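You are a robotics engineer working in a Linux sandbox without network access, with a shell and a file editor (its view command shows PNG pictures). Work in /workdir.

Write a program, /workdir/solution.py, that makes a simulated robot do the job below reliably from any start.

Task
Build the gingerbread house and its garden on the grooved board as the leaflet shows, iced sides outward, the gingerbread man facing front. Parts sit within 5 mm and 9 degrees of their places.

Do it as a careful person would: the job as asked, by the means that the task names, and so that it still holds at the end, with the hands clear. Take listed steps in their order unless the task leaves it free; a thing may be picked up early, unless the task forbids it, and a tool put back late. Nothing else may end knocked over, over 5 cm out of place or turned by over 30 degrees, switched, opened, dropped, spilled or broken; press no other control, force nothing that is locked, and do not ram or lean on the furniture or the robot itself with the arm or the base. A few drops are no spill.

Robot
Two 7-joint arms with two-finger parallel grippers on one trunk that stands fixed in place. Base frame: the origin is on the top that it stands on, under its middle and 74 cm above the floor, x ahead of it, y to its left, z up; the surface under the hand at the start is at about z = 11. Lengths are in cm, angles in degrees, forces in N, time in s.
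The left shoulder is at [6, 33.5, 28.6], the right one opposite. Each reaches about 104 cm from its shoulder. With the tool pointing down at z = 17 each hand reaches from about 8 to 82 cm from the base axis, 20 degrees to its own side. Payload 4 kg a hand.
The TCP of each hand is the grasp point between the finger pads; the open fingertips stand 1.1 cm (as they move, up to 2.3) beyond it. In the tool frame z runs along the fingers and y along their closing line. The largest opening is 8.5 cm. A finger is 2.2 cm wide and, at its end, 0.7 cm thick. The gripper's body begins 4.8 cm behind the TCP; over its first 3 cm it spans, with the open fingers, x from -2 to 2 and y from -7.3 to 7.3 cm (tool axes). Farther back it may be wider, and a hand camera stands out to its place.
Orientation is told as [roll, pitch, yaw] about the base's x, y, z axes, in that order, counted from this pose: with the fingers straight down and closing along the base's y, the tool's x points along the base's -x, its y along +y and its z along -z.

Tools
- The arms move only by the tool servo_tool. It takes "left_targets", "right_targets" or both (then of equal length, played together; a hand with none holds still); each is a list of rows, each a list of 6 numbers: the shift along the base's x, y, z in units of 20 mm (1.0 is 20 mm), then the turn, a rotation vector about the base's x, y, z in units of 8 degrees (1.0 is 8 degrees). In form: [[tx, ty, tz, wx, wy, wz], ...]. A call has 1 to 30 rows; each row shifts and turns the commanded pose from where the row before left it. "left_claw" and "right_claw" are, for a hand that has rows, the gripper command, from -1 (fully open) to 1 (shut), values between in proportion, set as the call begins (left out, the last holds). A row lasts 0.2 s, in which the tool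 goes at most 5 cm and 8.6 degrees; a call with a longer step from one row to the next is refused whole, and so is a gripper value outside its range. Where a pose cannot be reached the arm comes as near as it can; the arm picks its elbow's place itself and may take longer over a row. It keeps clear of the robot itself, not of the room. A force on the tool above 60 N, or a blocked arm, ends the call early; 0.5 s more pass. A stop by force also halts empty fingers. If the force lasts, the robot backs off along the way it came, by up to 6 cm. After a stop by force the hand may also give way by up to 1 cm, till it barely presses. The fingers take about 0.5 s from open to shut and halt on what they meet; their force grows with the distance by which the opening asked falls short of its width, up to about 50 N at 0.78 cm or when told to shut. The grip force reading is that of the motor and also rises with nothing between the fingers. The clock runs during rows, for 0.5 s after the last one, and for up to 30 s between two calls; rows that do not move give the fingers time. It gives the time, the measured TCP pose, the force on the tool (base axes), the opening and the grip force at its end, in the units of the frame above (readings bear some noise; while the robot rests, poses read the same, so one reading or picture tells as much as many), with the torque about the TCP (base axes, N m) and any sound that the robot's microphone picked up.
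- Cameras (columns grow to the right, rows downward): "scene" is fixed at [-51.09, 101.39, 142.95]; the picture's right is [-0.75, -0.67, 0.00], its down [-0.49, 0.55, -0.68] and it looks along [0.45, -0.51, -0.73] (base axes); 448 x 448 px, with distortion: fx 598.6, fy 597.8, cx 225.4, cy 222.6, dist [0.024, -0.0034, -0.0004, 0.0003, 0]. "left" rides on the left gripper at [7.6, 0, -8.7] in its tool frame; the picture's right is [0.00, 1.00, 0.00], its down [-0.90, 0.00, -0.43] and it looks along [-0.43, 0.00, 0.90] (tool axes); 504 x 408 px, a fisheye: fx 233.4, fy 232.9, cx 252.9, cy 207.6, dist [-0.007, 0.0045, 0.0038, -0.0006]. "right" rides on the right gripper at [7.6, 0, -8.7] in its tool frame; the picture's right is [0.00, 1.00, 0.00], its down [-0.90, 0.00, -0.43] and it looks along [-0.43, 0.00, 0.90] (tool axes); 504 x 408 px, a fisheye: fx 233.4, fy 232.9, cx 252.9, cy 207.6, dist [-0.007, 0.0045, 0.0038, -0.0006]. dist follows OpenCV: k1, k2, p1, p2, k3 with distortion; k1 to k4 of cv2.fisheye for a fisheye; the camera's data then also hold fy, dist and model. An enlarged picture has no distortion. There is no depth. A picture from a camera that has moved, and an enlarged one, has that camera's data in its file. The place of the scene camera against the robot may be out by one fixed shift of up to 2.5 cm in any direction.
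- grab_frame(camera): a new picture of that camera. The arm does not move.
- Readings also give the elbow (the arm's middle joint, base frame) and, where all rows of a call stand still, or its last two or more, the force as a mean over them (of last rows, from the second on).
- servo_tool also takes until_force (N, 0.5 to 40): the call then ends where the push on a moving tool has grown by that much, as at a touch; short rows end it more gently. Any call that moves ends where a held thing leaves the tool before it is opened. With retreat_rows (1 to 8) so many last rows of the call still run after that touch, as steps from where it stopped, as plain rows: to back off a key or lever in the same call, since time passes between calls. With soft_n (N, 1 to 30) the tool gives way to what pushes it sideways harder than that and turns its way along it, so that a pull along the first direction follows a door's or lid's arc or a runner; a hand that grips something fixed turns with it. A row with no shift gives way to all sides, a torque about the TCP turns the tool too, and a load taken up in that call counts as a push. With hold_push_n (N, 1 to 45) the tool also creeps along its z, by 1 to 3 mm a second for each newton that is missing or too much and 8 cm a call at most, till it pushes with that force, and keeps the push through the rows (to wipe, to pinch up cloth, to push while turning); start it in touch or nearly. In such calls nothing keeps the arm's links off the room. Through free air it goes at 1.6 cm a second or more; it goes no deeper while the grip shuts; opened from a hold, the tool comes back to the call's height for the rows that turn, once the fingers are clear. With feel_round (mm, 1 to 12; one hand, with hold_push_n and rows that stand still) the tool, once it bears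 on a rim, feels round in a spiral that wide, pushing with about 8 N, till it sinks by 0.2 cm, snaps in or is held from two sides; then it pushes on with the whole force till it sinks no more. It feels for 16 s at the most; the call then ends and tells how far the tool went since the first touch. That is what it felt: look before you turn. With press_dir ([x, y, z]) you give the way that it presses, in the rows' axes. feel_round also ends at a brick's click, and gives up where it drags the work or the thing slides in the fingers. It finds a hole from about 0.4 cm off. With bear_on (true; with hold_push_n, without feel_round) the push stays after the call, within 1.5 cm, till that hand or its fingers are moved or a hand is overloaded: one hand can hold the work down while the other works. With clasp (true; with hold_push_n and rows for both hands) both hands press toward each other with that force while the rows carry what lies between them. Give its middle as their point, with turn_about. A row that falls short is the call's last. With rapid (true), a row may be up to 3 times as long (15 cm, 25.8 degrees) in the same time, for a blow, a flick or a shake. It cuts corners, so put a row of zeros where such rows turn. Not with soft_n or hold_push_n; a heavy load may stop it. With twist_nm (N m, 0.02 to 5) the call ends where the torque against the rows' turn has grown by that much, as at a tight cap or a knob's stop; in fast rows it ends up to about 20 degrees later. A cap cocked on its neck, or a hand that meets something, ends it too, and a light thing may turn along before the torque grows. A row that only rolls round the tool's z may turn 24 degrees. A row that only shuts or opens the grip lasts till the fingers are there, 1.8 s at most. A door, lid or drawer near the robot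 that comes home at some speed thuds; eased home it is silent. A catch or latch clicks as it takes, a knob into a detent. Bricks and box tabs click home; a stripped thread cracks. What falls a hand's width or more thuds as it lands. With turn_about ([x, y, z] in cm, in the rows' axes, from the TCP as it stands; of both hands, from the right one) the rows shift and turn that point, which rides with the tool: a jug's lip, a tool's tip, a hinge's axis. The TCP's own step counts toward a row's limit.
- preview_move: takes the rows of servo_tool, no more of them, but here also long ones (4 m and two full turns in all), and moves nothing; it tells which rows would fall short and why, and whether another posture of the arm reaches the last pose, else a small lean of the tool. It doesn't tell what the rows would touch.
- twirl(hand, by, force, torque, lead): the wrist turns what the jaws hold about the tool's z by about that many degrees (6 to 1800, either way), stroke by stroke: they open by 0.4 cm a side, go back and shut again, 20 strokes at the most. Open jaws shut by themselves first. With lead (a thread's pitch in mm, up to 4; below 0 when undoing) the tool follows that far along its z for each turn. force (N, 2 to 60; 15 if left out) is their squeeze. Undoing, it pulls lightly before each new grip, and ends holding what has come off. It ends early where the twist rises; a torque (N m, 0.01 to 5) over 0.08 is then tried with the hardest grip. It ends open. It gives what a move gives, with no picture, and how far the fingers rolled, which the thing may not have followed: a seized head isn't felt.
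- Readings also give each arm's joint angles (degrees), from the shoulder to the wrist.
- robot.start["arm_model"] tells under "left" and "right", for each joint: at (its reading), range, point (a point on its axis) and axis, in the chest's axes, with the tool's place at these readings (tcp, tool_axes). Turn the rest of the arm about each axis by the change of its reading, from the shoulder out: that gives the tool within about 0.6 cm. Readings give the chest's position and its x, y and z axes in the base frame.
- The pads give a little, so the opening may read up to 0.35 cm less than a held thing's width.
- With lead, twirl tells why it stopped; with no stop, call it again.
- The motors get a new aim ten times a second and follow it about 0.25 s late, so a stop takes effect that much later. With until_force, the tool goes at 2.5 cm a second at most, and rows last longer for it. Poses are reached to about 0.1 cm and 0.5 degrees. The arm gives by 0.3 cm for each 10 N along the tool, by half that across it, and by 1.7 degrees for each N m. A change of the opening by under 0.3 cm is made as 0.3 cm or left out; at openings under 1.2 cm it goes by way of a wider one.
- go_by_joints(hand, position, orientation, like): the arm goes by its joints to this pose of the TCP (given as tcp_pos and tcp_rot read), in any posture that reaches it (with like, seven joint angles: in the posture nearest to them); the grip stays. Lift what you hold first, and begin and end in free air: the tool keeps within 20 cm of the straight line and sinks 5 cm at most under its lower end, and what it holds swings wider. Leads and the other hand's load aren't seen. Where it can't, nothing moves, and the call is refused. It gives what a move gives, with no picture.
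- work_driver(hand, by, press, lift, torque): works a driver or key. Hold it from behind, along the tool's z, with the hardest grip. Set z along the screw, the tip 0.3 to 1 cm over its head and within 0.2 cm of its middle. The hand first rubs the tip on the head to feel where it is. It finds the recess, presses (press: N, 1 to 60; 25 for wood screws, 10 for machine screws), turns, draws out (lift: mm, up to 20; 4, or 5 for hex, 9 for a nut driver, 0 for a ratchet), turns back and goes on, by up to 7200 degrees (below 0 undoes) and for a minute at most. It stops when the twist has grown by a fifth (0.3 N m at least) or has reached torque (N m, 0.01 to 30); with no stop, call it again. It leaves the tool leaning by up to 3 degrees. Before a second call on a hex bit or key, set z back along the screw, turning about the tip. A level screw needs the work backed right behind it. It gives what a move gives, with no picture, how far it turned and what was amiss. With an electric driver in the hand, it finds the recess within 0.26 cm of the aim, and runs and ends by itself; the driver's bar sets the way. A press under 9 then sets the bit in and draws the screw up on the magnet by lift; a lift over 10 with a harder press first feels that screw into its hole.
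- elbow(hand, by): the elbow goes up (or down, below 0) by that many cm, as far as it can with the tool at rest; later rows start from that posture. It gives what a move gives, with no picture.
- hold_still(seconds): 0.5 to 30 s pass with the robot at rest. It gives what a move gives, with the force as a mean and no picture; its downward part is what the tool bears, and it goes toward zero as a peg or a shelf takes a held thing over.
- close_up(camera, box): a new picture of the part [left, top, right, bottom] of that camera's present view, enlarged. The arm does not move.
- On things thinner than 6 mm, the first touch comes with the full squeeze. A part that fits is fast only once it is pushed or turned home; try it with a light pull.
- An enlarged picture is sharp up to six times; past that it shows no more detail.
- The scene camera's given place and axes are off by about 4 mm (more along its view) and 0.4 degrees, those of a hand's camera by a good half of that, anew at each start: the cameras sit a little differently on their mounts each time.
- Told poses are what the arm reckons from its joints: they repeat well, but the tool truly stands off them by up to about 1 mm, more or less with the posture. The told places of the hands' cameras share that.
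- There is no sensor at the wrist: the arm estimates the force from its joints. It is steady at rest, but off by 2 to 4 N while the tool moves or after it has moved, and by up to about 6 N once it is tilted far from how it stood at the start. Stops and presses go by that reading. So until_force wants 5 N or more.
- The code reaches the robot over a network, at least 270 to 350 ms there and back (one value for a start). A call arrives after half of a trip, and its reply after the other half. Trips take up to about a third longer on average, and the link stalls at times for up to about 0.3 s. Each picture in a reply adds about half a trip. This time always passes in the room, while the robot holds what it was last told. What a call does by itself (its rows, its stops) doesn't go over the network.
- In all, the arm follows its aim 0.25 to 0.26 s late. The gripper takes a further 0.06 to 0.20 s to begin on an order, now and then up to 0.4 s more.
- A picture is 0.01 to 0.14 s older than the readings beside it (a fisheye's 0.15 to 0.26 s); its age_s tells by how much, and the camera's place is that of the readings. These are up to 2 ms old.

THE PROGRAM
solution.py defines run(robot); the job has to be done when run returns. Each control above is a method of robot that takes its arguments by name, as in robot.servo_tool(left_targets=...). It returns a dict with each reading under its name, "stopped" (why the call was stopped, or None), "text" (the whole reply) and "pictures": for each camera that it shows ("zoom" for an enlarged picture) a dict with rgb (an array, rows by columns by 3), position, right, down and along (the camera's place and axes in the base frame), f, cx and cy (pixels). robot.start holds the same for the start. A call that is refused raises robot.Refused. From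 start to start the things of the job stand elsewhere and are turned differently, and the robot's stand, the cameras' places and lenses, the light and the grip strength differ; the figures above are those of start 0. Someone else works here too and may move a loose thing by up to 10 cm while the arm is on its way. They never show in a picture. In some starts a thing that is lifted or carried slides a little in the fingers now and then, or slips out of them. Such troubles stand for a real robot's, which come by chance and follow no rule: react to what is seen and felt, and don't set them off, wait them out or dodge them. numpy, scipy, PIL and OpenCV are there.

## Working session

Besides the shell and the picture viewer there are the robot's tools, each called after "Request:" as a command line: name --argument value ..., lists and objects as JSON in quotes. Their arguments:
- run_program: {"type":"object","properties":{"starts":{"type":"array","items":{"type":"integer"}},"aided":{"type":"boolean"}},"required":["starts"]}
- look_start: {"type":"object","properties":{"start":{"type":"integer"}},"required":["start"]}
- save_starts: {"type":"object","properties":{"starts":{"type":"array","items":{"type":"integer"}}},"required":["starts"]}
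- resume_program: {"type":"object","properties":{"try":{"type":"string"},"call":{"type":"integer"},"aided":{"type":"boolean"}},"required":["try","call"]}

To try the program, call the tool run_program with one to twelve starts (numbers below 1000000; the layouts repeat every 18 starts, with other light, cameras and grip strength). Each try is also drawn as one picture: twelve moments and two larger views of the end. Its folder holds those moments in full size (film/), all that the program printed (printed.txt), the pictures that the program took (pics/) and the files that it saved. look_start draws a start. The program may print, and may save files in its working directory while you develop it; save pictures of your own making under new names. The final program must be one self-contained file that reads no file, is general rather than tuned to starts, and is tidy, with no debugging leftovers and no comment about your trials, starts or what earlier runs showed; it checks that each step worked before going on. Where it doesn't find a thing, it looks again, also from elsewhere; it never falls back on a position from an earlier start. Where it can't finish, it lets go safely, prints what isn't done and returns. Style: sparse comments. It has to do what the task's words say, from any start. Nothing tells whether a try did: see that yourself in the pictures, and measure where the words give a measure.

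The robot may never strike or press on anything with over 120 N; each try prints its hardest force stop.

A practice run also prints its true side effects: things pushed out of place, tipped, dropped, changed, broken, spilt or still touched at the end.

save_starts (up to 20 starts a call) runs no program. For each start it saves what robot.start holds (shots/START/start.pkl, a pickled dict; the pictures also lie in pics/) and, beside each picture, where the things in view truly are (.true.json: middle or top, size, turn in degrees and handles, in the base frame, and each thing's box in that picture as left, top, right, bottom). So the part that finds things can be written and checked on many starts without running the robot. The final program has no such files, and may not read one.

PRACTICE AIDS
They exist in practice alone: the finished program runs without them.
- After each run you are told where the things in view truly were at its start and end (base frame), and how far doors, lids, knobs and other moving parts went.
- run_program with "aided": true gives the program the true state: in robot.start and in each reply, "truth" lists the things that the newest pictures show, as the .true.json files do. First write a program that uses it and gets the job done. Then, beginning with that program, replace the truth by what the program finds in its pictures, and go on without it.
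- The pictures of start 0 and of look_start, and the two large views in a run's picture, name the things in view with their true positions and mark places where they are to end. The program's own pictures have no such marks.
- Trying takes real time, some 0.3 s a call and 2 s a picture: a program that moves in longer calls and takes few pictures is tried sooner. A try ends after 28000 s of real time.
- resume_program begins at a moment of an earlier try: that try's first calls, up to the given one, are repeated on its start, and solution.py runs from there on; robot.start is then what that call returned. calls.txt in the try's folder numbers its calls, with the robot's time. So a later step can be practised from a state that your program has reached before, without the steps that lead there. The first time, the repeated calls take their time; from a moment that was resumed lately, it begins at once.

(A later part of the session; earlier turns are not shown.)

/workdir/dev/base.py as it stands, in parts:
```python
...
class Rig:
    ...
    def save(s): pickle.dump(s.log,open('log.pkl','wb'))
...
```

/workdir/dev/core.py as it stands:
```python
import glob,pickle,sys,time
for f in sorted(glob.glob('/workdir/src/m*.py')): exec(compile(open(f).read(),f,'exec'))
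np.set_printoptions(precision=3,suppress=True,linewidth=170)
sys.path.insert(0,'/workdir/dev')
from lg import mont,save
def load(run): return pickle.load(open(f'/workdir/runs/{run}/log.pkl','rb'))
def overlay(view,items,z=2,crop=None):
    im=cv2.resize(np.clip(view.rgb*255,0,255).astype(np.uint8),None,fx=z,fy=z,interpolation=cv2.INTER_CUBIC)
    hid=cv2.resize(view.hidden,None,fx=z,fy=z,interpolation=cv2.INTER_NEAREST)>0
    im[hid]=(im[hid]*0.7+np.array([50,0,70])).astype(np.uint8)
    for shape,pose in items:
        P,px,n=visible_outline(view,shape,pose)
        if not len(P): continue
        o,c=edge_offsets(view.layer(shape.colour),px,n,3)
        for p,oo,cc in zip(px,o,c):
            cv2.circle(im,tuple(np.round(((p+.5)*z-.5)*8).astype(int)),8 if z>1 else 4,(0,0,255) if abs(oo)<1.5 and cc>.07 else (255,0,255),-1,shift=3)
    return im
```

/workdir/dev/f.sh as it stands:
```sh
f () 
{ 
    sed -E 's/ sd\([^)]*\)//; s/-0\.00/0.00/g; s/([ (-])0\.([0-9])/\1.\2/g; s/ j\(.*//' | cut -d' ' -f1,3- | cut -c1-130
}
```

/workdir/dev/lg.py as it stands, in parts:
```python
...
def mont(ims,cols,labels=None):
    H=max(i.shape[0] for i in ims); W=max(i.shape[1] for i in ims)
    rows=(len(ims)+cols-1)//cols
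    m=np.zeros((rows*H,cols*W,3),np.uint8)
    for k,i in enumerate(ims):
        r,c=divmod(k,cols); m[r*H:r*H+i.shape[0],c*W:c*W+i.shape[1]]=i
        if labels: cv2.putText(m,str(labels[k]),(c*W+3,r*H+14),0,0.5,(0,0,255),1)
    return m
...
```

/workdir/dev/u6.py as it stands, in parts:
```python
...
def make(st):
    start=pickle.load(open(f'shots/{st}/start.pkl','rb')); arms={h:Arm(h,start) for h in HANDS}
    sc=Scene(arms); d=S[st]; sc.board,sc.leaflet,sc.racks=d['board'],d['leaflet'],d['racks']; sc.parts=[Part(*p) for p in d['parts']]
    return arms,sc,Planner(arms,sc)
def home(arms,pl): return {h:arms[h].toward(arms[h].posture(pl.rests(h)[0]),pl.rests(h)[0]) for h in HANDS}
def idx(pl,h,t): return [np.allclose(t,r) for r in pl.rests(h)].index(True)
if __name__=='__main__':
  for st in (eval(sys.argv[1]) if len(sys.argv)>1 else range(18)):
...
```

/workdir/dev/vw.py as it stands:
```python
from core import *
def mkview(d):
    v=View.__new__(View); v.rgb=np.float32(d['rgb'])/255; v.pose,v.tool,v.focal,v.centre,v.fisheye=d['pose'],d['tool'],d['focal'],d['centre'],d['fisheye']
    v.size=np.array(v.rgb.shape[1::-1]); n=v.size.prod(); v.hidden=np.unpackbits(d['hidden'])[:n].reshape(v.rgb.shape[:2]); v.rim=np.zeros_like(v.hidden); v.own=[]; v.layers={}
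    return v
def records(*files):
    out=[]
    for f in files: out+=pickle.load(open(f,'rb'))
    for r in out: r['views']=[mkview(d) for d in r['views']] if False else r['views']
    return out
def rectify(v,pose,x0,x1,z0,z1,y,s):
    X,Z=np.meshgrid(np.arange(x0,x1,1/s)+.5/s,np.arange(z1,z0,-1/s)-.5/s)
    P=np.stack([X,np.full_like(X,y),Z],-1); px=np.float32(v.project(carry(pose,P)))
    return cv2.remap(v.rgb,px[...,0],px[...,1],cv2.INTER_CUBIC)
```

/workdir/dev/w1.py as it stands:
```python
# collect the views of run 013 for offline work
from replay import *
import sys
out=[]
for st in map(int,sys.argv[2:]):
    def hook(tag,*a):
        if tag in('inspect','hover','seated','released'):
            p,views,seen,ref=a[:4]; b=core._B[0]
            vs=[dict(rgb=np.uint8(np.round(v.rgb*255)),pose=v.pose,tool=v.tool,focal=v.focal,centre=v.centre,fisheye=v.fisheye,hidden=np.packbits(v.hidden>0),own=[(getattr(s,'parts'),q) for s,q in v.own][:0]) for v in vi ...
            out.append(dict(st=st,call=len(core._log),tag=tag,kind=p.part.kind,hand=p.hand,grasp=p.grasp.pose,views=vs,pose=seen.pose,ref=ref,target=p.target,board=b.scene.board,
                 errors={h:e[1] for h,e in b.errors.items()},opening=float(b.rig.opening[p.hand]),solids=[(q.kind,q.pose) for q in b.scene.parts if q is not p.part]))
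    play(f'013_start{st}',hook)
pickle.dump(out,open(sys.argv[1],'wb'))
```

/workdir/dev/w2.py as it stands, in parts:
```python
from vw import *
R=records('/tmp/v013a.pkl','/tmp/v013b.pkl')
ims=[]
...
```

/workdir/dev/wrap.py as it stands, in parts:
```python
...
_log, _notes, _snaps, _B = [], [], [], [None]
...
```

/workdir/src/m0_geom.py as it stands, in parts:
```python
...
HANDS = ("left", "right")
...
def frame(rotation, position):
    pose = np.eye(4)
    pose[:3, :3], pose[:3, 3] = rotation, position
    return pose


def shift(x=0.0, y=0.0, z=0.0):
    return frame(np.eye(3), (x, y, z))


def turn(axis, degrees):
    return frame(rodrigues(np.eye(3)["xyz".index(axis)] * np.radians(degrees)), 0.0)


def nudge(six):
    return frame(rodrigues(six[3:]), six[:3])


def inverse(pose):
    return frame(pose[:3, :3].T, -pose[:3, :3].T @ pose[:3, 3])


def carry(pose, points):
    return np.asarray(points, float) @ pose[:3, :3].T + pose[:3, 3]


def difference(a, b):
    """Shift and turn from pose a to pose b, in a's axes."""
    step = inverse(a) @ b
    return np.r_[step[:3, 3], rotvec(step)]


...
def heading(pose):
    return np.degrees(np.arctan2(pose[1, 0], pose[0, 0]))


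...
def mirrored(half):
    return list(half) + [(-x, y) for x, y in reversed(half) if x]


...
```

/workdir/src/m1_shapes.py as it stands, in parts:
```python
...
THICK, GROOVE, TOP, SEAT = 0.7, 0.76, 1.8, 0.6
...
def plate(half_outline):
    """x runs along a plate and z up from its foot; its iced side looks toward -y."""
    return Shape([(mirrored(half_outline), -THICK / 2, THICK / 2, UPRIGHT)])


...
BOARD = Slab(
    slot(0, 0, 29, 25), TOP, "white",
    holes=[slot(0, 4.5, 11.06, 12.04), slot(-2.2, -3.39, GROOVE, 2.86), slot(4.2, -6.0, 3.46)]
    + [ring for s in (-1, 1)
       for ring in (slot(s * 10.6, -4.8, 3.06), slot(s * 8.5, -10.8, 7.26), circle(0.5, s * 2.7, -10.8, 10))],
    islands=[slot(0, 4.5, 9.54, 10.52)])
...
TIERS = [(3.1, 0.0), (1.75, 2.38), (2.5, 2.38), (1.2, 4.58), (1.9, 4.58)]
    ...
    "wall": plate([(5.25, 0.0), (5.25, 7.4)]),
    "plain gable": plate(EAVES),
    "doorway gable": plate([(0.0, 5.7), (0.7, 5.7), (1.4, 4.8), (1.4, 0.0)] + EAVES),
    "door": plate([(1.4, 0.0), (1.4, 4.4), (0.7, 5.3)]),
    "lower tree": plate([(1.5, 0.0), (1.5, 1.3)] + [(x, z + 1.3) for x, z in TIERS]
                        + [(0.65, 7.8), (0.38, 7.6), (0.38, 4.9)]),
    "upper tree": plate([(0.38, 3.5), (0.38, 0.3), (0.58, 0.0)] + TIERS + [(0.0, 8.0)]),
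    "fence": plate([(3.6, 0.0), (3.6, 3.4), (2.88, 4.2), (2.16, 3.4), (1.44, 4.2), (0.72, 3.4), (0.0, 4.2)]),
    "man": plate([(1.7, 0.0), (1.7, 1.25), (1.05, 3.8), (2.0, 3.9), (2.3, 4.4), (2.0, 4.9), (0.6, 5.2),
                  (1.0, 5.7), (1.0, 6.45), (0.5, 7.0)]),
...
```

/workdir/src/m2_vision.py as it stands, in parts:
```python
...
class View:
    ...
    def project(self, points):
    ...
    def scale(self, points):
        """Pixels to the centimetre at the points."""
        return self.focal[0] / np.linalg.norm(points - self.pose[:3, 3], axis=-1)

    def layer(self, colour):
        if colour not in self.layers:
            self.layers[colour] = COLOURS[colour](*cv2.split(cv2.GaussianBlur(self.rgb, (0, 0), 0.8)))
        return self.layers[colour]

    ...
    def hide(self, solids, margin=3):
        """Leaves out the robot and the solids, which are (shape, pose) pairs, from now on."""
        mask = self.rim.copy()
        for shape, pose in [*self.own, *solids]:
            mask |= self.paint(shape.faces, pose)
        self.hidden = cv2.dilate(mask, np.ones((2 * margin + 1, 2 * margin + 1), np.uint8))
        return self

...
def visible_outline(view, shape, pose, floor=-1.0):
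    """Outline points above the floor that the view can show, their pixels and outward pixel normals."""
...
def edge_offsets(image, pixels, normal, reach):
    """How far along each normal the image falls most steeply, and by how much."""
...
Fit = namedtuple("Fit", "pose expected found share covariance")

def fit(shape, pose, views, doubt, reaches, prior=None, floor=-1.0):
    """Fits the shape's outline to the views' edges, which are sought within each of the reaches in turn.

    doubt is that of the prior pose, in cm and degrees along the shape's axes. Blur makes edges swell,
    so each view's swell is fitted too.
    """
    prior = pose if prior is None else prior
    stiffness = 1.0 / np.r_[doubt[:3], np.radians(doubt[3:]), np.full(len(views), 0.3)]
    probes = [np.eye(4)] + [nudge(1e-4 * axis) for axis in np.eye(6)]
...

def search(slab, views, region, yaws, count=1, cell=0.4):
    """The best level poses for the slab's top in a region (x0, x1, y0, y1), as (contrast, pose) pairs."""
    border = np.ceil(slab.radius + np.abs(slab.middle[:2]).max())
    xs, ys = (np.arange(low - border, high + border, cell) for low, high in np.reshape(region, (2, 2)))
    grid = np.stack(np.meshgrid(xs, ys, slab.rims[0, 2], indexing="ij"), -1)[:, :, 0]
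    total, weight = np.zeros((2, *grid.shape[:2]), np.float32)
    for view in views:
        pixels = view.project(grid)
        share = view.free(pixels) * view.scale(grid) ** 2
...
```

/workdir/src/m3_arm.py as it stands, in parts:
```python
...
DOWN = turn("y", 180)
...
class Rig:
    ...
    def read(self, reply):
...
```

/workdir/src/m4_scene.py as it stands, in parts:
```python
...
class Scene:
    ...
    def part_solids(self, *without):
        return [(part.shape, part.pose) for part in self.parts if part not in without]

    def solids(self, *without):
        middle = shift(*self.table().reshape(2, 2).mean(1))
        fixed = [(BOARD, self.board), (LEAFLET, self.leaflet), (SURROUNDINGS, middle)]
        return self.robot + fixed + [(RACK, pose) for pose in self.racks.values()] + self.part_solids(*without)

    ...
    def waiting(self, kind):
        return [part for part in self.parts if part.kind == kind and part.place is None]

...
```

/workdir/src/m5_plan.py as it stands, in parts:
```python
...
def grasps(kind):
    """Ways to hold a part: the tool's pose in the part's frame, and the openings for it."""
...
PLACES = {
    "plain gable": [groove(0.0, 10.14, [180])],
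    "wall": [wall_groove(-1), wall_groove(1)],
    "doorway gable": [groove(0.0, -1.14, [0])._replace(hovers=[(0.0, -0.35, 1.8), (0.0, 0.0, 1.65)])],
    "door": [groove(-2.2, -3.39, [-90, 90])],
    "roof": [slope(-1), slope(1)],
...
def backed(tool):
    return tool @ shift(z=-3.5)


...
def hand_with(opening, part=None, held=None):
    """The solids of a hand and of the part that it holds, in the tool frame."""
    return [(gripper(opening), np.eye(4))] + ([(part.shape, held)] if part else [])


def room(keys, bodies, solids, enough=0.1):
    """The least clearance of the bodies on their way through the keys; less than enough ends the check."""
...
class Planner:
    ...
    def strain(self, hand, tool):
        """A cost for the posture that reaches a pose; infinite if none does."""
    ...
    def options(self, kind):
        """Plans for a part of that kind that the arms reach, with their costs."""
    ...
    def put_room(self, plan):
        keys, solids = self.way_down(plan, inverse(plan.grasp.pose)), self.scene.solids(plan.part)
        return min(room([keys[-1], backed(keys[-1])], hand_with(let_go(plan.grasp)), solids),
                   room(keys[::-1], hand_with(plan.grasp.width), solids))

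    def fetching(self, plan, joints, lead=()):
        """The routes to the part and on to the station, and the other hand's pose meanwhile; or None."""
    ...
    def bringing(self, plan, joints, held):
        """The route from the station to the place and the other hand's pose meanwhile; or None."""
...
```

View /workdir/dev/a.png

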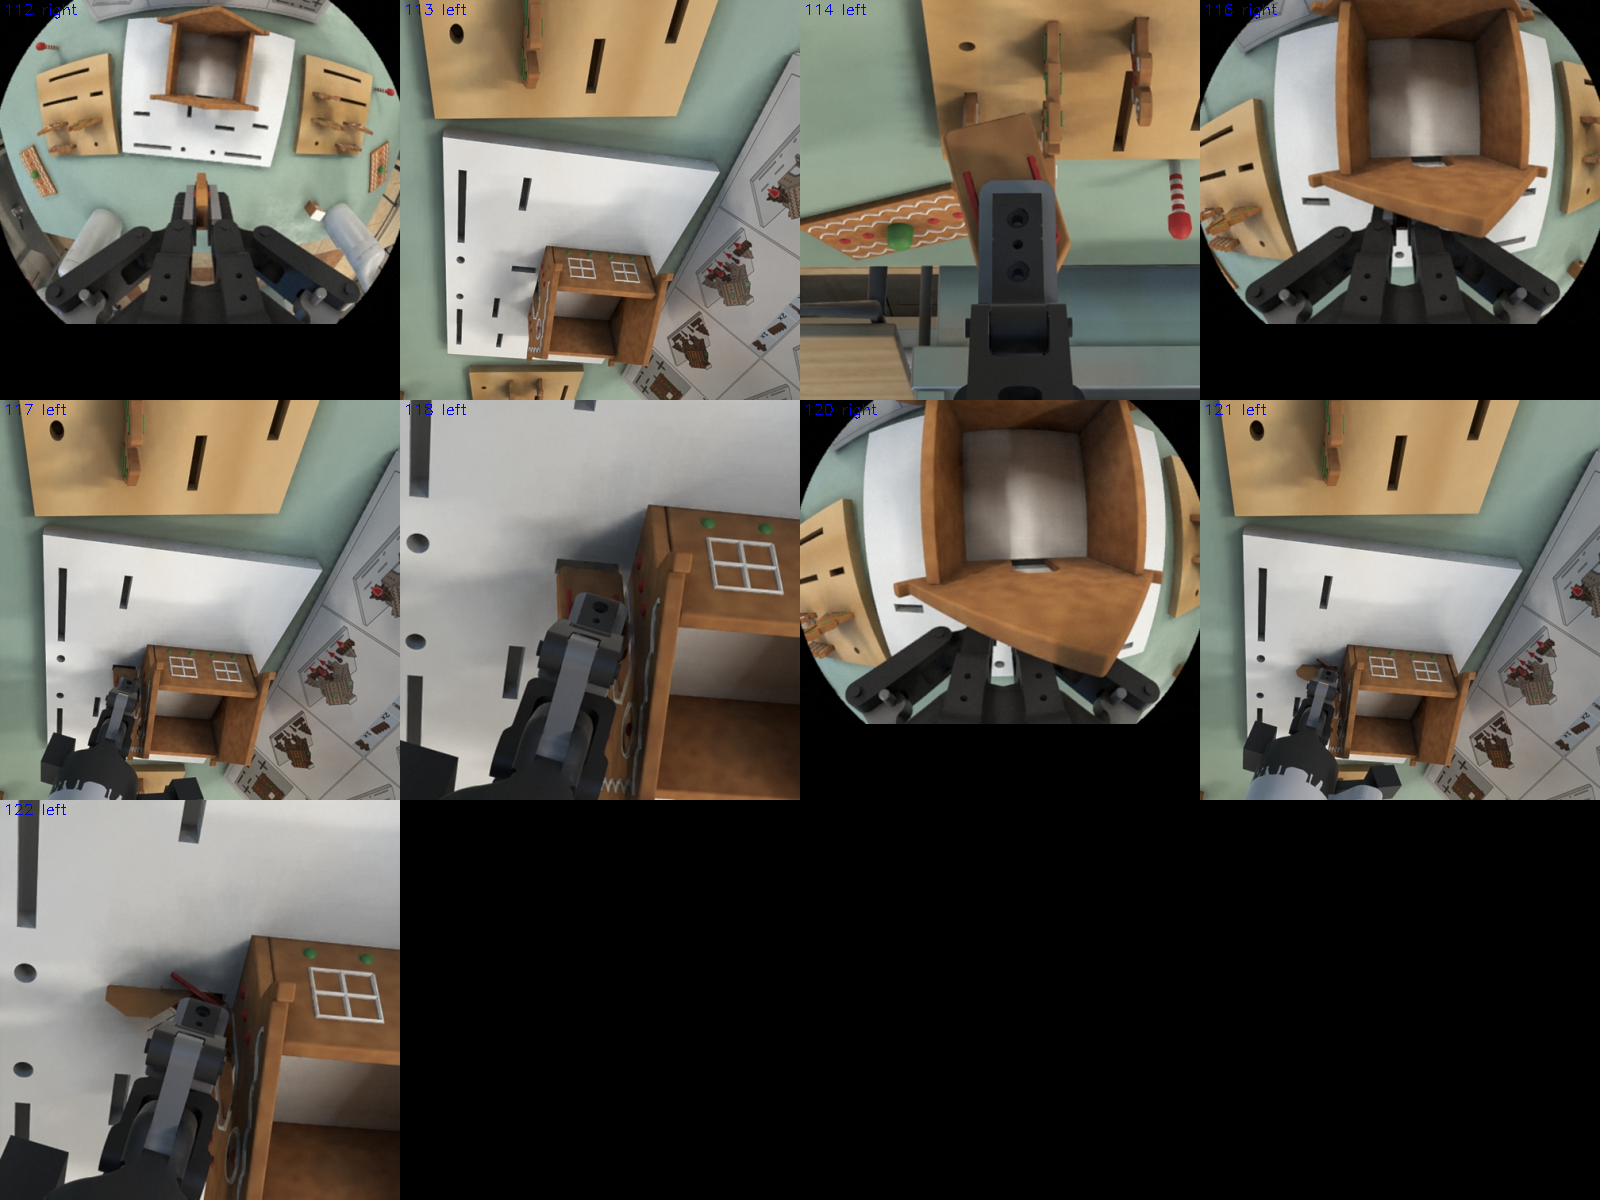

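```bash
cd /workdir; python3 - <<'E'
s=open('dev/w1.py').read()
s=s.replace("p,views,seen,ref=a[:4]; b=core._B[0]","p,views,seen,ref=a[:4]; b=core._B[0]; import copy; views=[copy.copy(v).hide(b.scene.part_solids(p.part)) for v in views]")
open('dev/w1.py','w').write(s)
E
(python3 dev/w1.py /tmp/v013a.pkl 8 10 0 2 & python3 dev/w1.py /tmp/v013b.pkl 5 11 3 16; wait) >/dev/null 2>&1
mkdir -p dev/old013; cp src/m*.py dev/wrap.py dev/old013/
python3 - <<'E'
s=open('/workdir/src/m2_vision.py').read()
a=s.index('def fit(shape'); b=s.index('def search(')
s=s[:a]+'''def fit(shape, pose, views, doubt, reaches, axes=np.eye(4), prior=None, floor=-1.0):
    """Fits the shape's outline to the views' edges, which are sought within each of the reaches in turn.

    doubt is that of the prior pose, in cm and degrees along the axes, which are a pose in the shape's frame.
    Blur makes edges swell, so each view's swell is fitted too.
    """
    def moved(six):
        return pose @ axes @ nudge(six) @ inverse(axes)

    prior = pose if prior is None else prior
    stiffness = 1.0 / np.r_[doubt[:3], np.radians(doubt[3:]), np.full(len(views), 0.3)]
    swell = np.zeros(len(views))
    for reach in reaches:
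        matches = []
        for index, view in enumerate(views):
            points, pixels, normal = visible_outline(view, shape, pose, floor)
            if len(points):
                width = max(2.0, reach * view.scale(carry(pose, shape.middle)))
                offset, contrast = edge_offsets(view.layer(shape.colour), pixels, normal, width)
                weight = np.clip((contrast - 0.04) / 0.1, 0.0, 1.0)
                matches.append((index, points, normal, (pixels * normal).sum(1) + offset, weight, width))
        for _ in range(4):
            rows, errors = [np.diag(stiffness)], [-stiffness * np.r_[difference(prior @ axes, pose @ axes), swell]]
            probes = [pose] + [moved(1e-4 * axis) for axis in np.eye(6)]
            expected = found = 0
            for index, points, normal, goal, weight, width in matches:
                values = (views[index].project(np.array([carry(probe, points) for probe in probes])) * normal).sum(2)
                error = goal - values[0] - swell[index]
                trust = np.sqrt(weight) / (1 + (error / max(0.8, 0.3 * width)) ** 2) / 1.5
                slopes = np.c_[(values[1:] - values[0]).T / 1e-4, np.eye(len(views))[[index] * len(points)]]
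                rows.append(slopes * trust[:, None])
                errors.append(error * trust)
                expected += len(points)
                found += int(((np.abs(error) < max(1.2, 0.6 * width)) & (weight > 0.3)).sum())
            system = np.vstack(rows)
            covariance = np.linalg.inv(system.T @ system)
            step = covariance @ system.T @ np.concatenate(errors)
            pose, swell = moved(step[:6]), swell + step[6:]
    return Fit(pose, expected, found, found / max(expected, 1), covariance[:6, :6])


'''+s[b:]
open('/workdir/src/m2_vision.py','w').write(s)
E
cat > dev/w3.py <<'E'
# refine plate outlines from the station's face views
from vw import *
R=records('/tmp/v013a.pkl','/tmp/v013b.pkl')
HALF={'wall':[(5.25,0),(5.25,7.4)],
 'plain gable':[(5.5,0),(5.5,5.15),(7.0,6.15),(7.72,7.0),(7.25,7.45),(6.7,6.9),(0,12.5)],
 'doorway gable':[(0,5.7),(.7,5.7),(1.4,4.8),(1.4,0),(5.5,0),(5.5,5.15),(7.0,6.15),(7.72,7.0),(7.25,7.45),(6.7,6.9),(0,12.5)],
 'door':[(1.4,0),(1.4,4.4),(.7,5.3)],
 'lower tree':[(1.5,0),(1.5,1.3)]+[(x,z+1.3) for x,z in TIERS]+[(.65,7.8),(.38,7.6),(.38,4.9)],
 'upper tree':[(.38,3.5),(.38,.3),(.58,0)]+TIERS+[(0,8)],
 'fence':[(3.6,0),(3.6,3.4),(2.88,4.2),(2.16,3.4),(1.44,4.2),(.72,3.4),(0,4.2)]}
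for kind in (sys.argv[1].split(',') if len(sys.argv)>1 else HALF):
    half=np.array(HALF[kind],float); H0=half.copy(); rs=[r for r in R if r['kind']==kind and r['tag']=='inspect' and not (r['st']==16 and kind=='wall')]
    V=[mkview(r['views'][1]) for r in rs]; poses=[r['ref'] for r in rs]
    for it in range(4):
        sh=plate([tuple(p) for p in half]); A=[];b=[]
        def samples(h): 
            s=plate([tuple(p) for p in h]); return s
        for i,(r,v) in enumerate(zip(rs,V)):
            poses[i]=fit(sh,poses[i],[v],[.4,.03,.4,.05,4,.05],[.6,.35,.2,.12] if it==0 else [.2,.12],axes=r['grasp'],prior=r['ref']).pose
            P,px,n=visible_outline(v,sh,poses[i]); w=max(2,.2*v.scale(carry(poses[i],sh.middle)))
            off,c=edge_offsets(v.layer('biscuit'),px,n,w)
            ring=np.array(mirrored([tuple(p) for p in half])); m=len(half)
            owner=list(range(m))+[j for j in reversed(range(m)) if half[j,0]]; sgn=[1]*m+[-1]*(len(ring)-m)
            for p,q,nn,o,cc in zip(P,px,n,off,c):
                if cc<.1 or abs(abs(p[1])-.35)>1e-6: continue
                a,e=ring,np.roll(ring,-1,0); d=e-a; t=np.clip(((p[[0,2]]-a)*d).sum(1)/(d*d).sum(1),0,1); k=np.argmin(np.linalg.norm(a+t[:,None]*d-p[[0,2]],axis=1))
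                J=np.array([(v.project(carry(poses[i],p+.01*ax))-q)@nn/.01 for ax in (np.array([1.,0,0]),np.array([0,0,1.]))])
                row=np.zeros((m,2)); k2=(k+1)%len(ring)
                row[owner[k]]+=(1-t[k])*J*[sgn[k],1]; row[owner[k2]]+=t[k]*J*[sgn[k2],1]
                wt=1/(1+(o/1.5)**2); A.append(np.r_[row.ravel(),1]*wt); b.append(o*wt)
        A=np.array(A); b=np.array(b); st=np.full((len(half),2),8.); st[half[:,0]==0,0]=1e4; st[H0[:,1]==0,1]=1e4
        foot=[j for j in range(len(half)) if H0[j,1]==0][-1]; 
        if kind!='upper tree': st[foot,0]=1e4
        st=np.r_[st.ravel(),3.]
        x=np.linalg.lstsq(np.vstack([A,np.diag(st)]),np.r_[b,st*np.r_[(H0-half).ravel(),0]],rcond=None)[0]
        half=half+x[:-1].reshape(-1,2)
    print(kind,len(rs),'swell px %.2f'%x[-1],'rms %.2f'%np.std(b-A@x),[tuple(np.round(p,2).tolist()) for p in half])
    print('    held',' '.join('[%.2f %.2f %.1f]'%(d[0],d[2],np.degrees(d[4])) for d in (difference(r['ref'],p) for r,p in zip(rs,poses))).replace('0.','.'))
E
python3 dev/w3.py
```

```text
wall 14 swell px -1.02 rms 0.36 [(5.25, 0.0), (5.3, 7.44)]
    held [.09 -.12 -.1] [-.28 -.12 .5] [.03 -.17 .3] [-.29 -.25 1.0] [.09 .02 .4] [-.65 -.19 4.4] [.03 -.05 .7] [-.31 -.15 1.4] [-.00 -.06 .5] [-.36 -.04 -.2] [.15 -.11 .1] [-.45 -.17 2.1] [-.01 -.11 .2] [-.36 -.04 .1]
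plain gable 8 swell px -0.55 rms 0.34 [(5.5, 0.0), (5.5, 5.06), (7.03, 6.05), (7.75, 6.92), (7.32, 7.33), (6.87, 6.8), (0.03, 12.53)]
    held [.10 -.17 .2] [.11 -.18 .1] [.04 -.09 .3] [.07 -.14 .1] [-.01 -.09 .2] [.08 -.13 .1] [.05 -.08 -.1] [.06 -.09 -.3]
doorway gable 7 swell px -1.11 rms 0.30 [(-0.0, 5.48), (0.68, 5.47), (1.36, 4.74), (1.39, 0.0), (5.5, 0.0), (5.54, 5.09), (7.05, 6.06), (7.76, 6.94), (7.31, 7.37), (6.83, 6.83), (0.07, 12.58)]
    held [.09 -.07 -.4] [-.06 -.05 .6] [.07 -.05 .0] [.05 -.07 -.3] [-.01 -.03 .4] [.01 -.17 -.2] [.03 -.11 .3]
door 7 swell px -0.05 rms 0.36 [(1.4, -0.0), (1.38, 4.45), (0.68, 5.28)]
    held [-.06 .03 .1] [.22 -.01 -.8] [.19 -.05 -.3] [.16 .09 .0] [-.11 -.02 .3] [-.01 .12 -1.0] [-.14 .05 .9]
lower tree 8 swell px -0.73 rms 0.28 [(1.5, 0.0), (1.49, 1.31), (3.08, 1.32), (1.66, 3.67), (2.47, 3.68), (1.29, 5.86), (1.93, 5.83), (0.77, 7.87), (0.39, 7.6), (0.42, 4.87)]
    held [.08 -.20 -.4] [.10 -.15 -.3] [-.21 -.17 -.4] [.19 -.06 -.2] [-.05 -.06 .0] [.13 .01 -.3] [-.18 -.02 .5] [.03 -.10 -.1]
upper tree 8 swell px -0.96 rms 0.25 [(0.39, 3.53), (0.37, 0.33), (0.62, 0.0), (3.09, 0.0), (1.68, 2.37), (2.48, 2.38), (1.26, 4.6), (1.88, 4.56), (0.05, 8.03)]
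    held [-.03 .09 .2] [-.10 -.04 .1] [.13 -.03 -.1] [-.20 -.10 .2] [-.00 -.04 .3] [-.11 .04 .2] [-.15 -.01 -.1] [-.17 -.06 .1]
fence 8 swell px -0.70 rms 0.28 [(3.6, -0.0), (3.59, 3.31), (2.87, 4.19), (2.16, 3.29), (1.44, 4.18), (0.72, 3.28), (-0.03, 4.18)]
    held [.00 -.04 -.2] [-.26 .02 .0] [.03 -.06 .5] [.05 -.08 -2.7] [-.01 -.01 -.0] [-.22 .04 -1.5] [.02 .01 -.3] [-.15 .01 -.7]
```

```bash
cd /workdir; python3 - <<'E'
s=open('src/m1_shapes.py').read()
a=s.index('TIERS = '); b=s.index('    "man": plate')
s=s[:a]+'''TIERS = [(3.1, 0.0), (1.68, 2.37), (2.49, 2.37), (1.27, 4.57), (1.9, 4.57)]
EAVES = [(5.5, 0.0), (5.5, 5.07), (7.03, 6.05), (7.75, 6.93), (7.32, 7.35), (6.85, 6.82), (0.0, 12.55)]
SHAPES = {
    "wall": plate([(5.25, 0.0), (5.25, 7.42)]),
    "plain gable": plate(EAVES),
    "doorway gable": plate([(0.0, 5.48), (0.68, 5.48), (1.38, 4.74), (1.38, 0.0)] + EAVES),
    "door": plate([(1.4, 0.0), (1.4, 4.45), (0.7, 5.3)]),
    "lower tree": plate([(1.5, 0.0), (1.5, 1.3)] + [(x, z + 1.3) for x, z in TIERS]
                        + [(0.75, 7.8), (0.39, 7.6), (0.39, 4.87)]),
    "upper tree": plate([(0.39, 3.53), (0.39, 0.33), (0.62, 0.0)] + TIERS + [(0.0, 8.05)]),
    "fence": plate([(3.6, 0.0), (3.6, 3.3), (2.88, 4.2), (2.16, 3.3), (1.44, 4.2), (0.72, 3.3), (0.0, 4.2)]),
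'''+s[b:]
open('src/m1_shapes.py','w').write(s)
E
cat > dev/w4.py <<'E'
from vw import *
R=records('/tmp/v013a.pkl','/tmp/v013b.pkl')
def fmt(d): return ('[%.2f %.2f %.2f %.1f]'%(d[0],d[1],d[2],np.degrees(d[4]))).replace('0.','.').replace('-.00',' .00')
for kind in sys.argv[1].split(','):
    sh=SHAPES[kind]; print(kind,' inspect | hover-inspect | seated-hover | seated-target | released-target')
    for r in R:
        if r['kind']!=kind: continue
        V=[mkview(d) for d in r['views']]; tool=r['errors'][r['hand']]@V[0].tool; g=r['grasp']; mid=frame(g[:3,:3],sh.middle)
        if r['tag']=='inspect':
            s=fit(sh,tool@inverse(g),V,[.4,.08,.4,.15,4,.15],[.8,.5,.3,.2,.12],axes=g); held=inverse(tool)@s.pose; line=f"{r['st']:2d}{r['hand'][0]} "+fmt(difference(tool@inverse(g),s.pose)); n=0
        elif r['tag']=='hover':
            s=fit(sh,tool@held,V,[.12,.08,.12,.15,.3,.15],[.4,.25,.15,.1],axes=mid)
            if n==0: line+=f' {s.found}/{s.expected}'+fmt(difference(tool@held,s.pose))
            held=inverse(tool)@s.pose; n=1
        elif r['tag']=='seated':
            s=fit(sh,tool@held,V,[.4,.08,.4,.15,4,.15],[.8,.5,.3,.2,.12],axes=g,floor=TOP+.15); line+=' '+fmt(difference(tool@held,s.pose))+fmt(difference(r['target'],tool@held))
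        else:
            s=fit(sh,r['target'],V,[.2,.2,.2,2,.3,.3],[.5,.3,.15,.1],floor=TOP+.15); print(line,f'{s.found}/{s.expected}',fmt(difference(r['target'],s.pose)))
E
python3 dev/w4.py "plain gable,doorway gable,wall"
```

```text
plain gable  inspect | hover-inspect | seated-hover | seated-target | released-target
 8r [.10 .02 -.16 .2] 194/234[-.06  .00 .00 .1] [-.04 -.02 .24 .0][.06 .10 .15 -.4] 170/215 [ .00 -.11 -.14 -.0]
10r [.10 -.03 -.19 .1] 179/230[-.12 .03 .00 -.1] [.01  .00 -.01 -.2][-.01 .12 .17 -.3] 193/228 [.03 -.09 -.04 -.0]
 0r [.03 .09 -.05 .3] 209/224[-.07 .01 .04 .0] [-.03 -.03 -.13 -.3][-.03 -.12 .01 .7] 170/216 [ .00 -.09 -.06 -.0]
 2r [.07 .02 -.12 .1] 165/235[.08 .03 -.10 -.0] [-1.02 -.03 .15 4.9][.20 .02 .22 .0] 115/205 [.00 .11 .08 .0]
 5r [-.01 .04 -.07 .2] 176/223[-.07 .01 -.01 .0] [-.07 -.03 -.14 -.4][-.04 .03 .24 .2] 230/274 [-.10 -.09 -.17 .0]
11r [.08 .01 -.12 .1] 184/236[-.12  .00 .01 .1] [.01 -.01 -.02 -.3][-.02 .04 .17 -.4] 242/285 [.00 -.14 -.11 -.0]
 3r [.05 .03 -.06 -.2] 169/219[-.03 .00 .03 -.1] [-.16 .01 .54 .4][-.02 .15 .62 -.4] 161/188 [.02 -.06 -.07 -.1]
16r [.06 -.03 -.10 -.3] 209/238[-.10 -.01 -.02 .0] [-.09 -.02 .67 -.1][.04 .14 .34 .2] 103/191 [-.15 .07 .05 .0]
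doorway gable  inspect | hover-inspect | seated-hover | seated-target | released-target
 8l [.09  .00 -.05 -.3] 107/152[-.07 .04 .09 .0] [.01 .01 -.20 -.4][.06 .10 .08 -.6] 149/173 [.11 .10 -.10 .0]
10l [-.07 -.04 -.02 .7] 79/147[.04 .02 -.02 -.0] [.07 .01 .11 -1.5][.10 -.17 1.19 .4] 61/187 [-.01 -.02  .00 -.0]
 0l [.07 -.10 .02 .0] 131/152[-.07 .01 -.03 .0] [-.02 .02  .00 .4][-.11 .05 -.01 .7] 156/166 [.12 .07 -.02 .1]
 2l [.06 -.02 -.02 -.2] 121/173[.02 .03 .00 -.0] [-.25 .00 -.15 1.0][.13 .04 .07 -.7] 150/186 [.03 -.11 -.09 -.0]
 5l [-.01 .06 -.04 .3] 104/170[-.08 .02 .08 -.0] [.53 -.01 -.31 -1.7][-.01 .05 -.05 .3] 142/175 [-.04 .09 -.14 -.0]
11l [ .00  .00 -.14 -.1] 145/168[-.07 -.02 .03 -.0] [.05 .00 -.20 -.5][-.15 -.07 .03 .0] 175/184 [ .00 -.07 -.12 .0]
 3l [.04 .03 -.10 .3] 128/179[.03 .04 .07 -.1] [.49 .00 -.22 -1.8][.08 .09 .10 -.6] 158/183 [.13 .05 -.04 -.0]
wall  inspect | hover-inspect | seated-hover | seated-target | released-target
 8r [.09 -.03 -.11 -.1] 107/132[-.03 .04 .14 -.1] [-.16 .02 .75 .3][.06 .32 .37 -.2] 134/135 [-.09 -.02 -.15 -.0]
 8l [-.29 -.05 -.11 .5] 87/118[-.08 .02 .09 .0] [.19 -.03 .72 .1][-.11 .22 .30 -.1] 101/125 [.08 .17 -.12 -.0]
10r [.03 -.08 -.19 .4] 94/129[ .00 .03 .07 -.3] [-.11 -.02 .74 -.5][-.42 .26 .65 .3] 17/106 [.00 -.02 -.02 .1]
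10l [-.28 -.04 -.25 .9] 81/119[-.03 .03 .11 -.0] [.11 .02 -.18 -.9][-.26 .04 .21 .2] 138/141 [-.14 .04 -.08 -.0]
 0r [.09 -.03 .02 .4] 101/137[-.04 .03 .09 -.1] [-.20 -.02 .75 -.0][.13 .21 .31 .2] 116/119 [-.13 .24 .10 .0]
 0l [-.67 .02 -.16 4.6] 88/131[.01 .06 .14 -.1] [.19 -.01 .71 -.2][-.03 .33 .37 .1] 133/134 [.10 -.02 -.16 -.0]
 2r [.04 .02 -.03 .8] 97/131[.03 .02 .16 -.3] [-.08 -.02 .74 -.8][-.09 .23 .40 .8] 131/135 [-.17 -.03 -.21 .0]
 2l [-.33 .02 -.13 1.3] 81/123[-.06 -.06 .13 .0] [.09 .01 -.19 -.6][-.23 .03 .13 .2] 130/130 [-.16 -.03 -.12 -.0]
 5r [.01 -.01 -.05 .6] 110/136[.02 .02 .14 -.2] [-.08 -.03 .61 -.4][-.38 .25 .72 .1] 87/182 [-.53 -.07 -.07 -.0]
 5l [-.35 -.11 -.06 -.0] 83/114[-.10 .00 .11 -.1] [.12 .03 -.10 -.5][-.03 .07 .22 -.3] 132/132 [-.04 .03 -.07 -.1]
11r [.14 -.03 -.11 -.0] 108/131[-.01 .02 .13 -.2] [-.18 .06 .71 .4][.15 .03 .21 .2] 132/133 [-.03 -.02 -.11 -.0]
11l [-.45 -.06 -.17 2.0] 79/116[-.01 .02 .17 .0] [.17 -.03 .79 .3][.29 .10 .28 -.3] 127/127 [.42 .20 -.12 .0]
 3r [ .00 -.02 -.10 .3] 97/129[.05 .02 .14 -.2] [-.01 .07 -.15 .0][.02 .04 .24 .3] 134/134 [-.01 .02 -.05 -.0]
 3l [-.36 -.10 -.06 .2] 81/117[-.09  .00 .01 -.1] [.05 -.04 .64 -.3][.03 .12 .31 .1] 131/133 [.17 -.07 -.30 -.2]
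```

```bash
cd /workdir; source dev/f.sh; grep -A22 "== wall right" runs/013_start8/notes.txt | head -20 | f; cat > dev/w5.py <<'E'
from vw import *
R=records('/tmp/v013a.pkl','/tmp/v013b.pkl')
st,kind,hand=int(sys.argv[1]),sys.argv[2],sys.argv[3]; ims=[];names=[]; sh=SHAPES[kind]
for r in R:
    if (r['st'],r['kind'],r['hand'][0])!=(st,kind,hand): continue
    V=[mkview(d) for d in r['views']]; tool=r['errors'][r['hand']]@V[0].tool; g=r['grasp']; mid=frame(g[:3,:3],sh.middle)
    if r['tag']=='inspect': held=inverse(tool)@fit(sh,tool@inverse(g),V,[.4,.08,.4,.15,4,.15],[.8,.5,.3,.2,.12],axes=g).pose; continue
    if r['tag']=='hover': held=inverse(tool)@fit(sh,tool@held,V,[.12,.08,.12,.15,.3,.15],[.4,.25,.15,.1],axes=mid).pose
    pose=r['target'] if r['tag']=='released' else tool@held
    for v in V:
        im=overlay(v,[(sh,pose),(BOARD,r['board'])],3); px=v.project(carry(pose,sh.corners))*3; c=(px.min(0)+px.max(0))/2; h=min(np.ptp(px,axis=0).max()/2+60,700)
        im=cv2.getRectSubPix(im,(int(2*h),int(2*h)),tuple(map(float,c))); ims.append(cv2.resize(im,(520,520),interpolation=cv2.INTER_AREA)); names.append(f"{r['call']} {r['tag']}")
o=list(range(0,len(ims),2))[:3]+list(range(1,len(ims),2))[:3]
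save('dev/a.png',mont([ims[i] for i in o],3,[names[i] for i in o]))
E
python3 dev/w5.py 8 wall r
```

```text
35 plan == wall right g(.0 -.0 7.4) z(.00 .00 -1.00) at (39 -19) to (5.2 4.5)
37 again (.04 .04 .00)(.0 .0 .2) T window wa(.18 -.07 .00) y-0 t0
39 grip .68 2.5N F(-.8 -.2 -.4)
42 register right 590/590 (-.15 -.06 -.08)(.1 -.1 .0)
43 register left 603/603 (.17 -.06 -.08)(-.0 .1 -.0)
44 inspect 160/197 (.09 -.18 -.11)(-1.5 -.2 .1) T window wa(-.13 -.13 .04) y0 t0 g0.68/3.0
46 register right 269/269 (-.16 -.15 -.04)(.1 -.1 .1)
47 register left 507/507 (.17 -.06 -.09)(-.0 .1 -.0)
48 hover 109/113 (.00 .00 -.02)(-.1 -.3 .2) T window wa(-.15 -.20 .12) y-1 t2 g0.68/3.1
49 steer (.03 -.17 -.01)(-.1 -.4 .2) F(-.9 .6 -1.0) 
50 steer (-.05 .06 -.01)(.0 .3 -.3) F(-1.2 .1 -1.9) 
51 steer (-.02 -.01 -.02)(.1 .3 .2) F(-1.3 -.7 -2.2) 
52 lowered (-.03 .05 .10)(.0 -.4 .2) F(-1.9 -.2 3.8) 
53 register right 216/216 (-.15 -.15 -.02)(.1 -.1 .1)
54 register left 507/517 (.17 -.06 -.07)(-.0 .0 -.0)
55 seated 44/48 (-.06 .14 .20)(-.3 -.2 .4) T window wa(-.06 -.21 1.00) y-1 t1 g0.68/3.0
57 register right 302/302 (-.15 -.11 -.04)(.1 -.1 .1)
58 register left 525/525 (.17 -.06 -.08)(-.0 .1 -.0)
59 released 85/90 (-.11 .09 -.10)(.9 .2 .3) T window wa(.02 -.19 .10) y-1 t0 g1.56/0.0
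59 plan == wall left g(-3.0 .0 7.4) z(.00 .00 -1.00) at (39 42) to (-5.2 4.5)
```

View /workdir/dev/a.png

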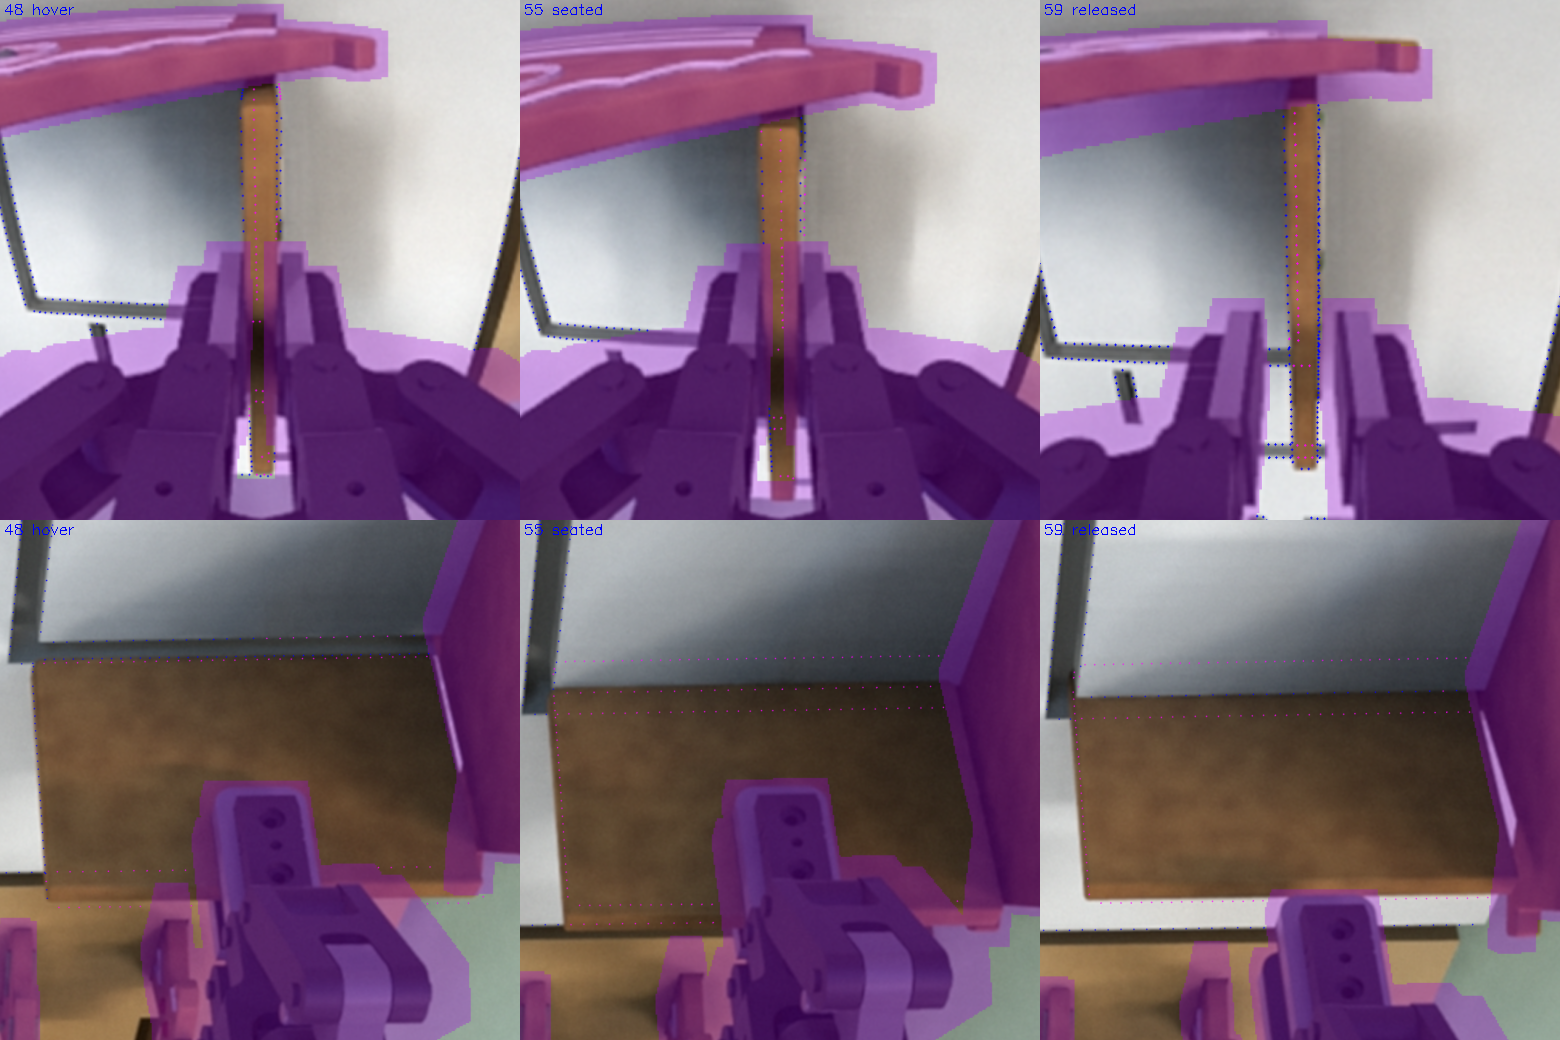

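```bash
cd /workdir; python3 - <<'E'
s=open('src/m5_plan.py').read()
s=s.replace("return tool @ shift(z=-3.5)","return tool @ shift(z=-4.5)")
open('src/m5_plan.py','w').write(s)
E
cat > dev/u7.py <<'E'
# why does planning fail: u7.py start kind [n placed of that kind]
from u6 import *
def stage(st,kind,n=0,drop=None):
    arms,sc,pl=make(st)
    for k,places in PLACES.items():
        for i,place in enumerate(places):
            if k==kind and i>=n: return arms,sc,pl
            ps=sc.waiting(k); t=sc.board@place.poses[0]; p=min(ps,key=lambda p:np.linalg.norm(p.pose[:3,3]-t[:3,3])); p.pose,p.place,p.rack=t,place,None
def name(sc,s):
    for n,v in list(globals().items()):
        if v is s: return n
    return next((k for k,v in SHAPES.items() if v is s),'?')
def worst(sc,keys,bodies,solids):
    r=[(room(keys,bodies,[s],-9),name(sc,s[0])) for s in solids]; return min(r)
if __name__=='__main__':
    st,kind=int(sys.argv[1]),sys.argv[2]; arms,sc,pl=stage(st,kind,int(sys.argv[3]) if len(sys.argv)>3 else 0); q=home(arms,pl)
    print('board',sc.board[:2,3],heading(sc.board),'racks',[r[:2,3] for r in sc.racks.values()],[p.pose[:2,3] for p in sc.waiting(kind)])
    opts=sorted(pl.options(kind),key=lambda o:o[0]); print(len(opts),'options')
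    from collections import defaultdict
    for part in sc.waiting(kind):
      for hand in HANDS:
        rows=[]
        for g in grasps(kind):
            tool=part.pose@g.pose; c=pl.strain(hand,tool); lean=np.degrees(np.arctan2(-(g.pose[:3,0])[2],-g.pose[2,2])); yaw=heading(g.pose@DOWN)
            if c==np.inf: continue
            ps=[p for _,p in opts if p.part is part and p.grasp is g and p.hand==hand]
            pr=worst(sc,[tool,backed(tool)],hand_with(g.wide),sc.solids(part))
            pu=max([(pl.put_room(p),i) for i,p in enumerate(ps)],default=(-9,0)) if pr[0]>0 else (-9,0)
            ok=''
            if min(pr[0],pu[0])>.12:
                f=pl.fetching(ps[pu[1]],q[hand]); ok='fetchX' if not f else 'OK' if any(pl.put_room(p)>.12 and pl.bringing(p,f[1].trail[-1],inverse(g.pose)) for p in ps) else 'bringX'
            rows.append(f"[x{g.pose[0,3]:.0f} y{yaw:.0f} l{lean:.0f} {pr[0]:.1f}{pr[1][:4] if pr[0]<.5 else ''}"+(f" p{pu[0]:.1f}" if pr[0]>0 else '')+f" {ok}]")
        print(part.pose[:2,3],hand,' '.join(rows[:40]))
E
(python3 dev/u6.py "range(0,18,2)" > /tmp/pa.txt & python3 dev/u6.py "range(1,18,2)" > /tmp/pb.txt; wait); sort -n /tmp/pa.txt /tmp/pb.txt
```

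```text
0 plR waR waL doL(j3=-53) doL15(j3=-62) roR roL12 chR loR loL upR upL(j3=-52) maR feR15 feL15(j3=-53) poL15r01 poL30r03(j3=-52) 966 15s
1 plR15 waR waL doL door:FAIL roL12 roR27 chR15 loR loL15 upR upL maR feR15 feL?30r01 poR poL?15r01 931 15s
2 plR waR waL doLr01(j3=-61) doL15(j3=-64) roL12(j3=-56) roR12 chR loR loL15(j3=-80) upR upL(j3=-66) maR feR15 feL30r01(j3=-65) poR poL30r01(j3=-63) 963 16s
3 plR waR waL doL(j3=-55) doL15(j3=-55) roL roR27 chR loR loL15(j3=-57) upR upL(j3=-57) maR feR15 feL15(j3=-64) poR poL15r01(j3=-54) 977 15s
4 plR waR waL doL(j3=-52) doR15r20 roL roR12 chR loR loL15(j3=-50) upR upL maR feR15 feL30r01(j3=-52) poR poL?30r02(j3=-53) 956 15s
5 plR waR waL doL(j3=-51) doL15 roL12 roR27 chR loR loL15 upR upL maR feR15 feL30r01 poL15r01 poR15r01 1018 15s
6 plR waR15(j3=-77) wall:FAIL doLr01 doL15 roR12 roL27 chR45 loL???15(j3=-52) loL???r42[8s] upL???r40 upL???60r01m0.20[7s] maL???r41[4s] feL???15r40 feRJ15r40[27s] poR poL 966 63s
7 plRr01 waL15r40 waRr40 doL15r01 doL15 roR???r04 roR???27r40[170s] chimney:FAIL loL15 loLr41 upR15r20m0.20 upper tree:FAIL maLr41 fence:FAIL fence:FAIL poR15 post:FAIL 758 199s
8 plR waR waL doL(j3=-56) doL15(j3=-57) roL12 roR20 chR loR loL15(j3=-54) upR upL(j3=-54) maR feR15 feL15(j3=-62) poR15r01 poL30r02(j3=-62) 982 15s
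9 plR waR waL doL(j3=-55) doR15r20 roL27 roR27 chR loR loL(j3=-53) upR upL(j3=-56) maR feR15 feL15(j3=-66) poR poL15r01(j3=-55) 932 15s
10 plR waR waL doL(j3=-61) doL15(j3=-69) roL12(j3=-61) roR20 chR15 loR15(j3=-52) loL15(j3=-61) upLr40 upRr40 maR feR15r40 feL15r40 poL poR15r01 981 17s
11 plR waR waL doL(j3=-57) doL15(j3=-63) roL12(j3=-53) roR20 chR30 loR loL(j3=-60) upR upL(j3=-61) maR feR15 feL15(j3=-74) poR poL(j3=-52) 989 14s
12 plR waR waL doL(j3=-54) doL15(j3=-62) roL12(j3=-64) roR27 chR loR(j3=-50) loL(j3=-53) upR upL(j3=-61) maR feL15(j3=-56) feR30r01 poR poL 1017 16s
13 plR waR waL doLr01(j3=-57) doL15(j3=-66) roRr04 roL27r04[4s](j3=-63) chR loL15 loR15 upRr40 upR15r01m0.20 maR feL30r01 feL15r41 poL poR15r01 1052 19s
14 plRr01 waL15r40 waRr40 doL15r01 doL15 roR???20 roR???27r53[40s] chR???r01 loR???r41[11s] loR???30r01m0.30[11s] upR???60r40m0.20[9s] upper tree:FAIL maLr41 fence:FAIL fence:FAIL poR15 poL 854 110s
15 plR waR(j3=-59) waL doL(j3=-52) doR15r20 roR12 roL27 chR loR loL15 upR upL maR feR15 feL30r01 poR poL15r01 916 17s
16 plR waR waL doL doL15(j3=-55) roR12 roL27 chR loL loR upL upR maR feL15 feR15 poL poR15r01 966 15s
17 plR waR waL doLr01(j3=-64) doL15(j3=-71) roL(j3=-55) roR chLr10 loR loL15 upR upL15m0.20 maR feL30r01 feR30r01 poL poR15r01 1063 17s
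```

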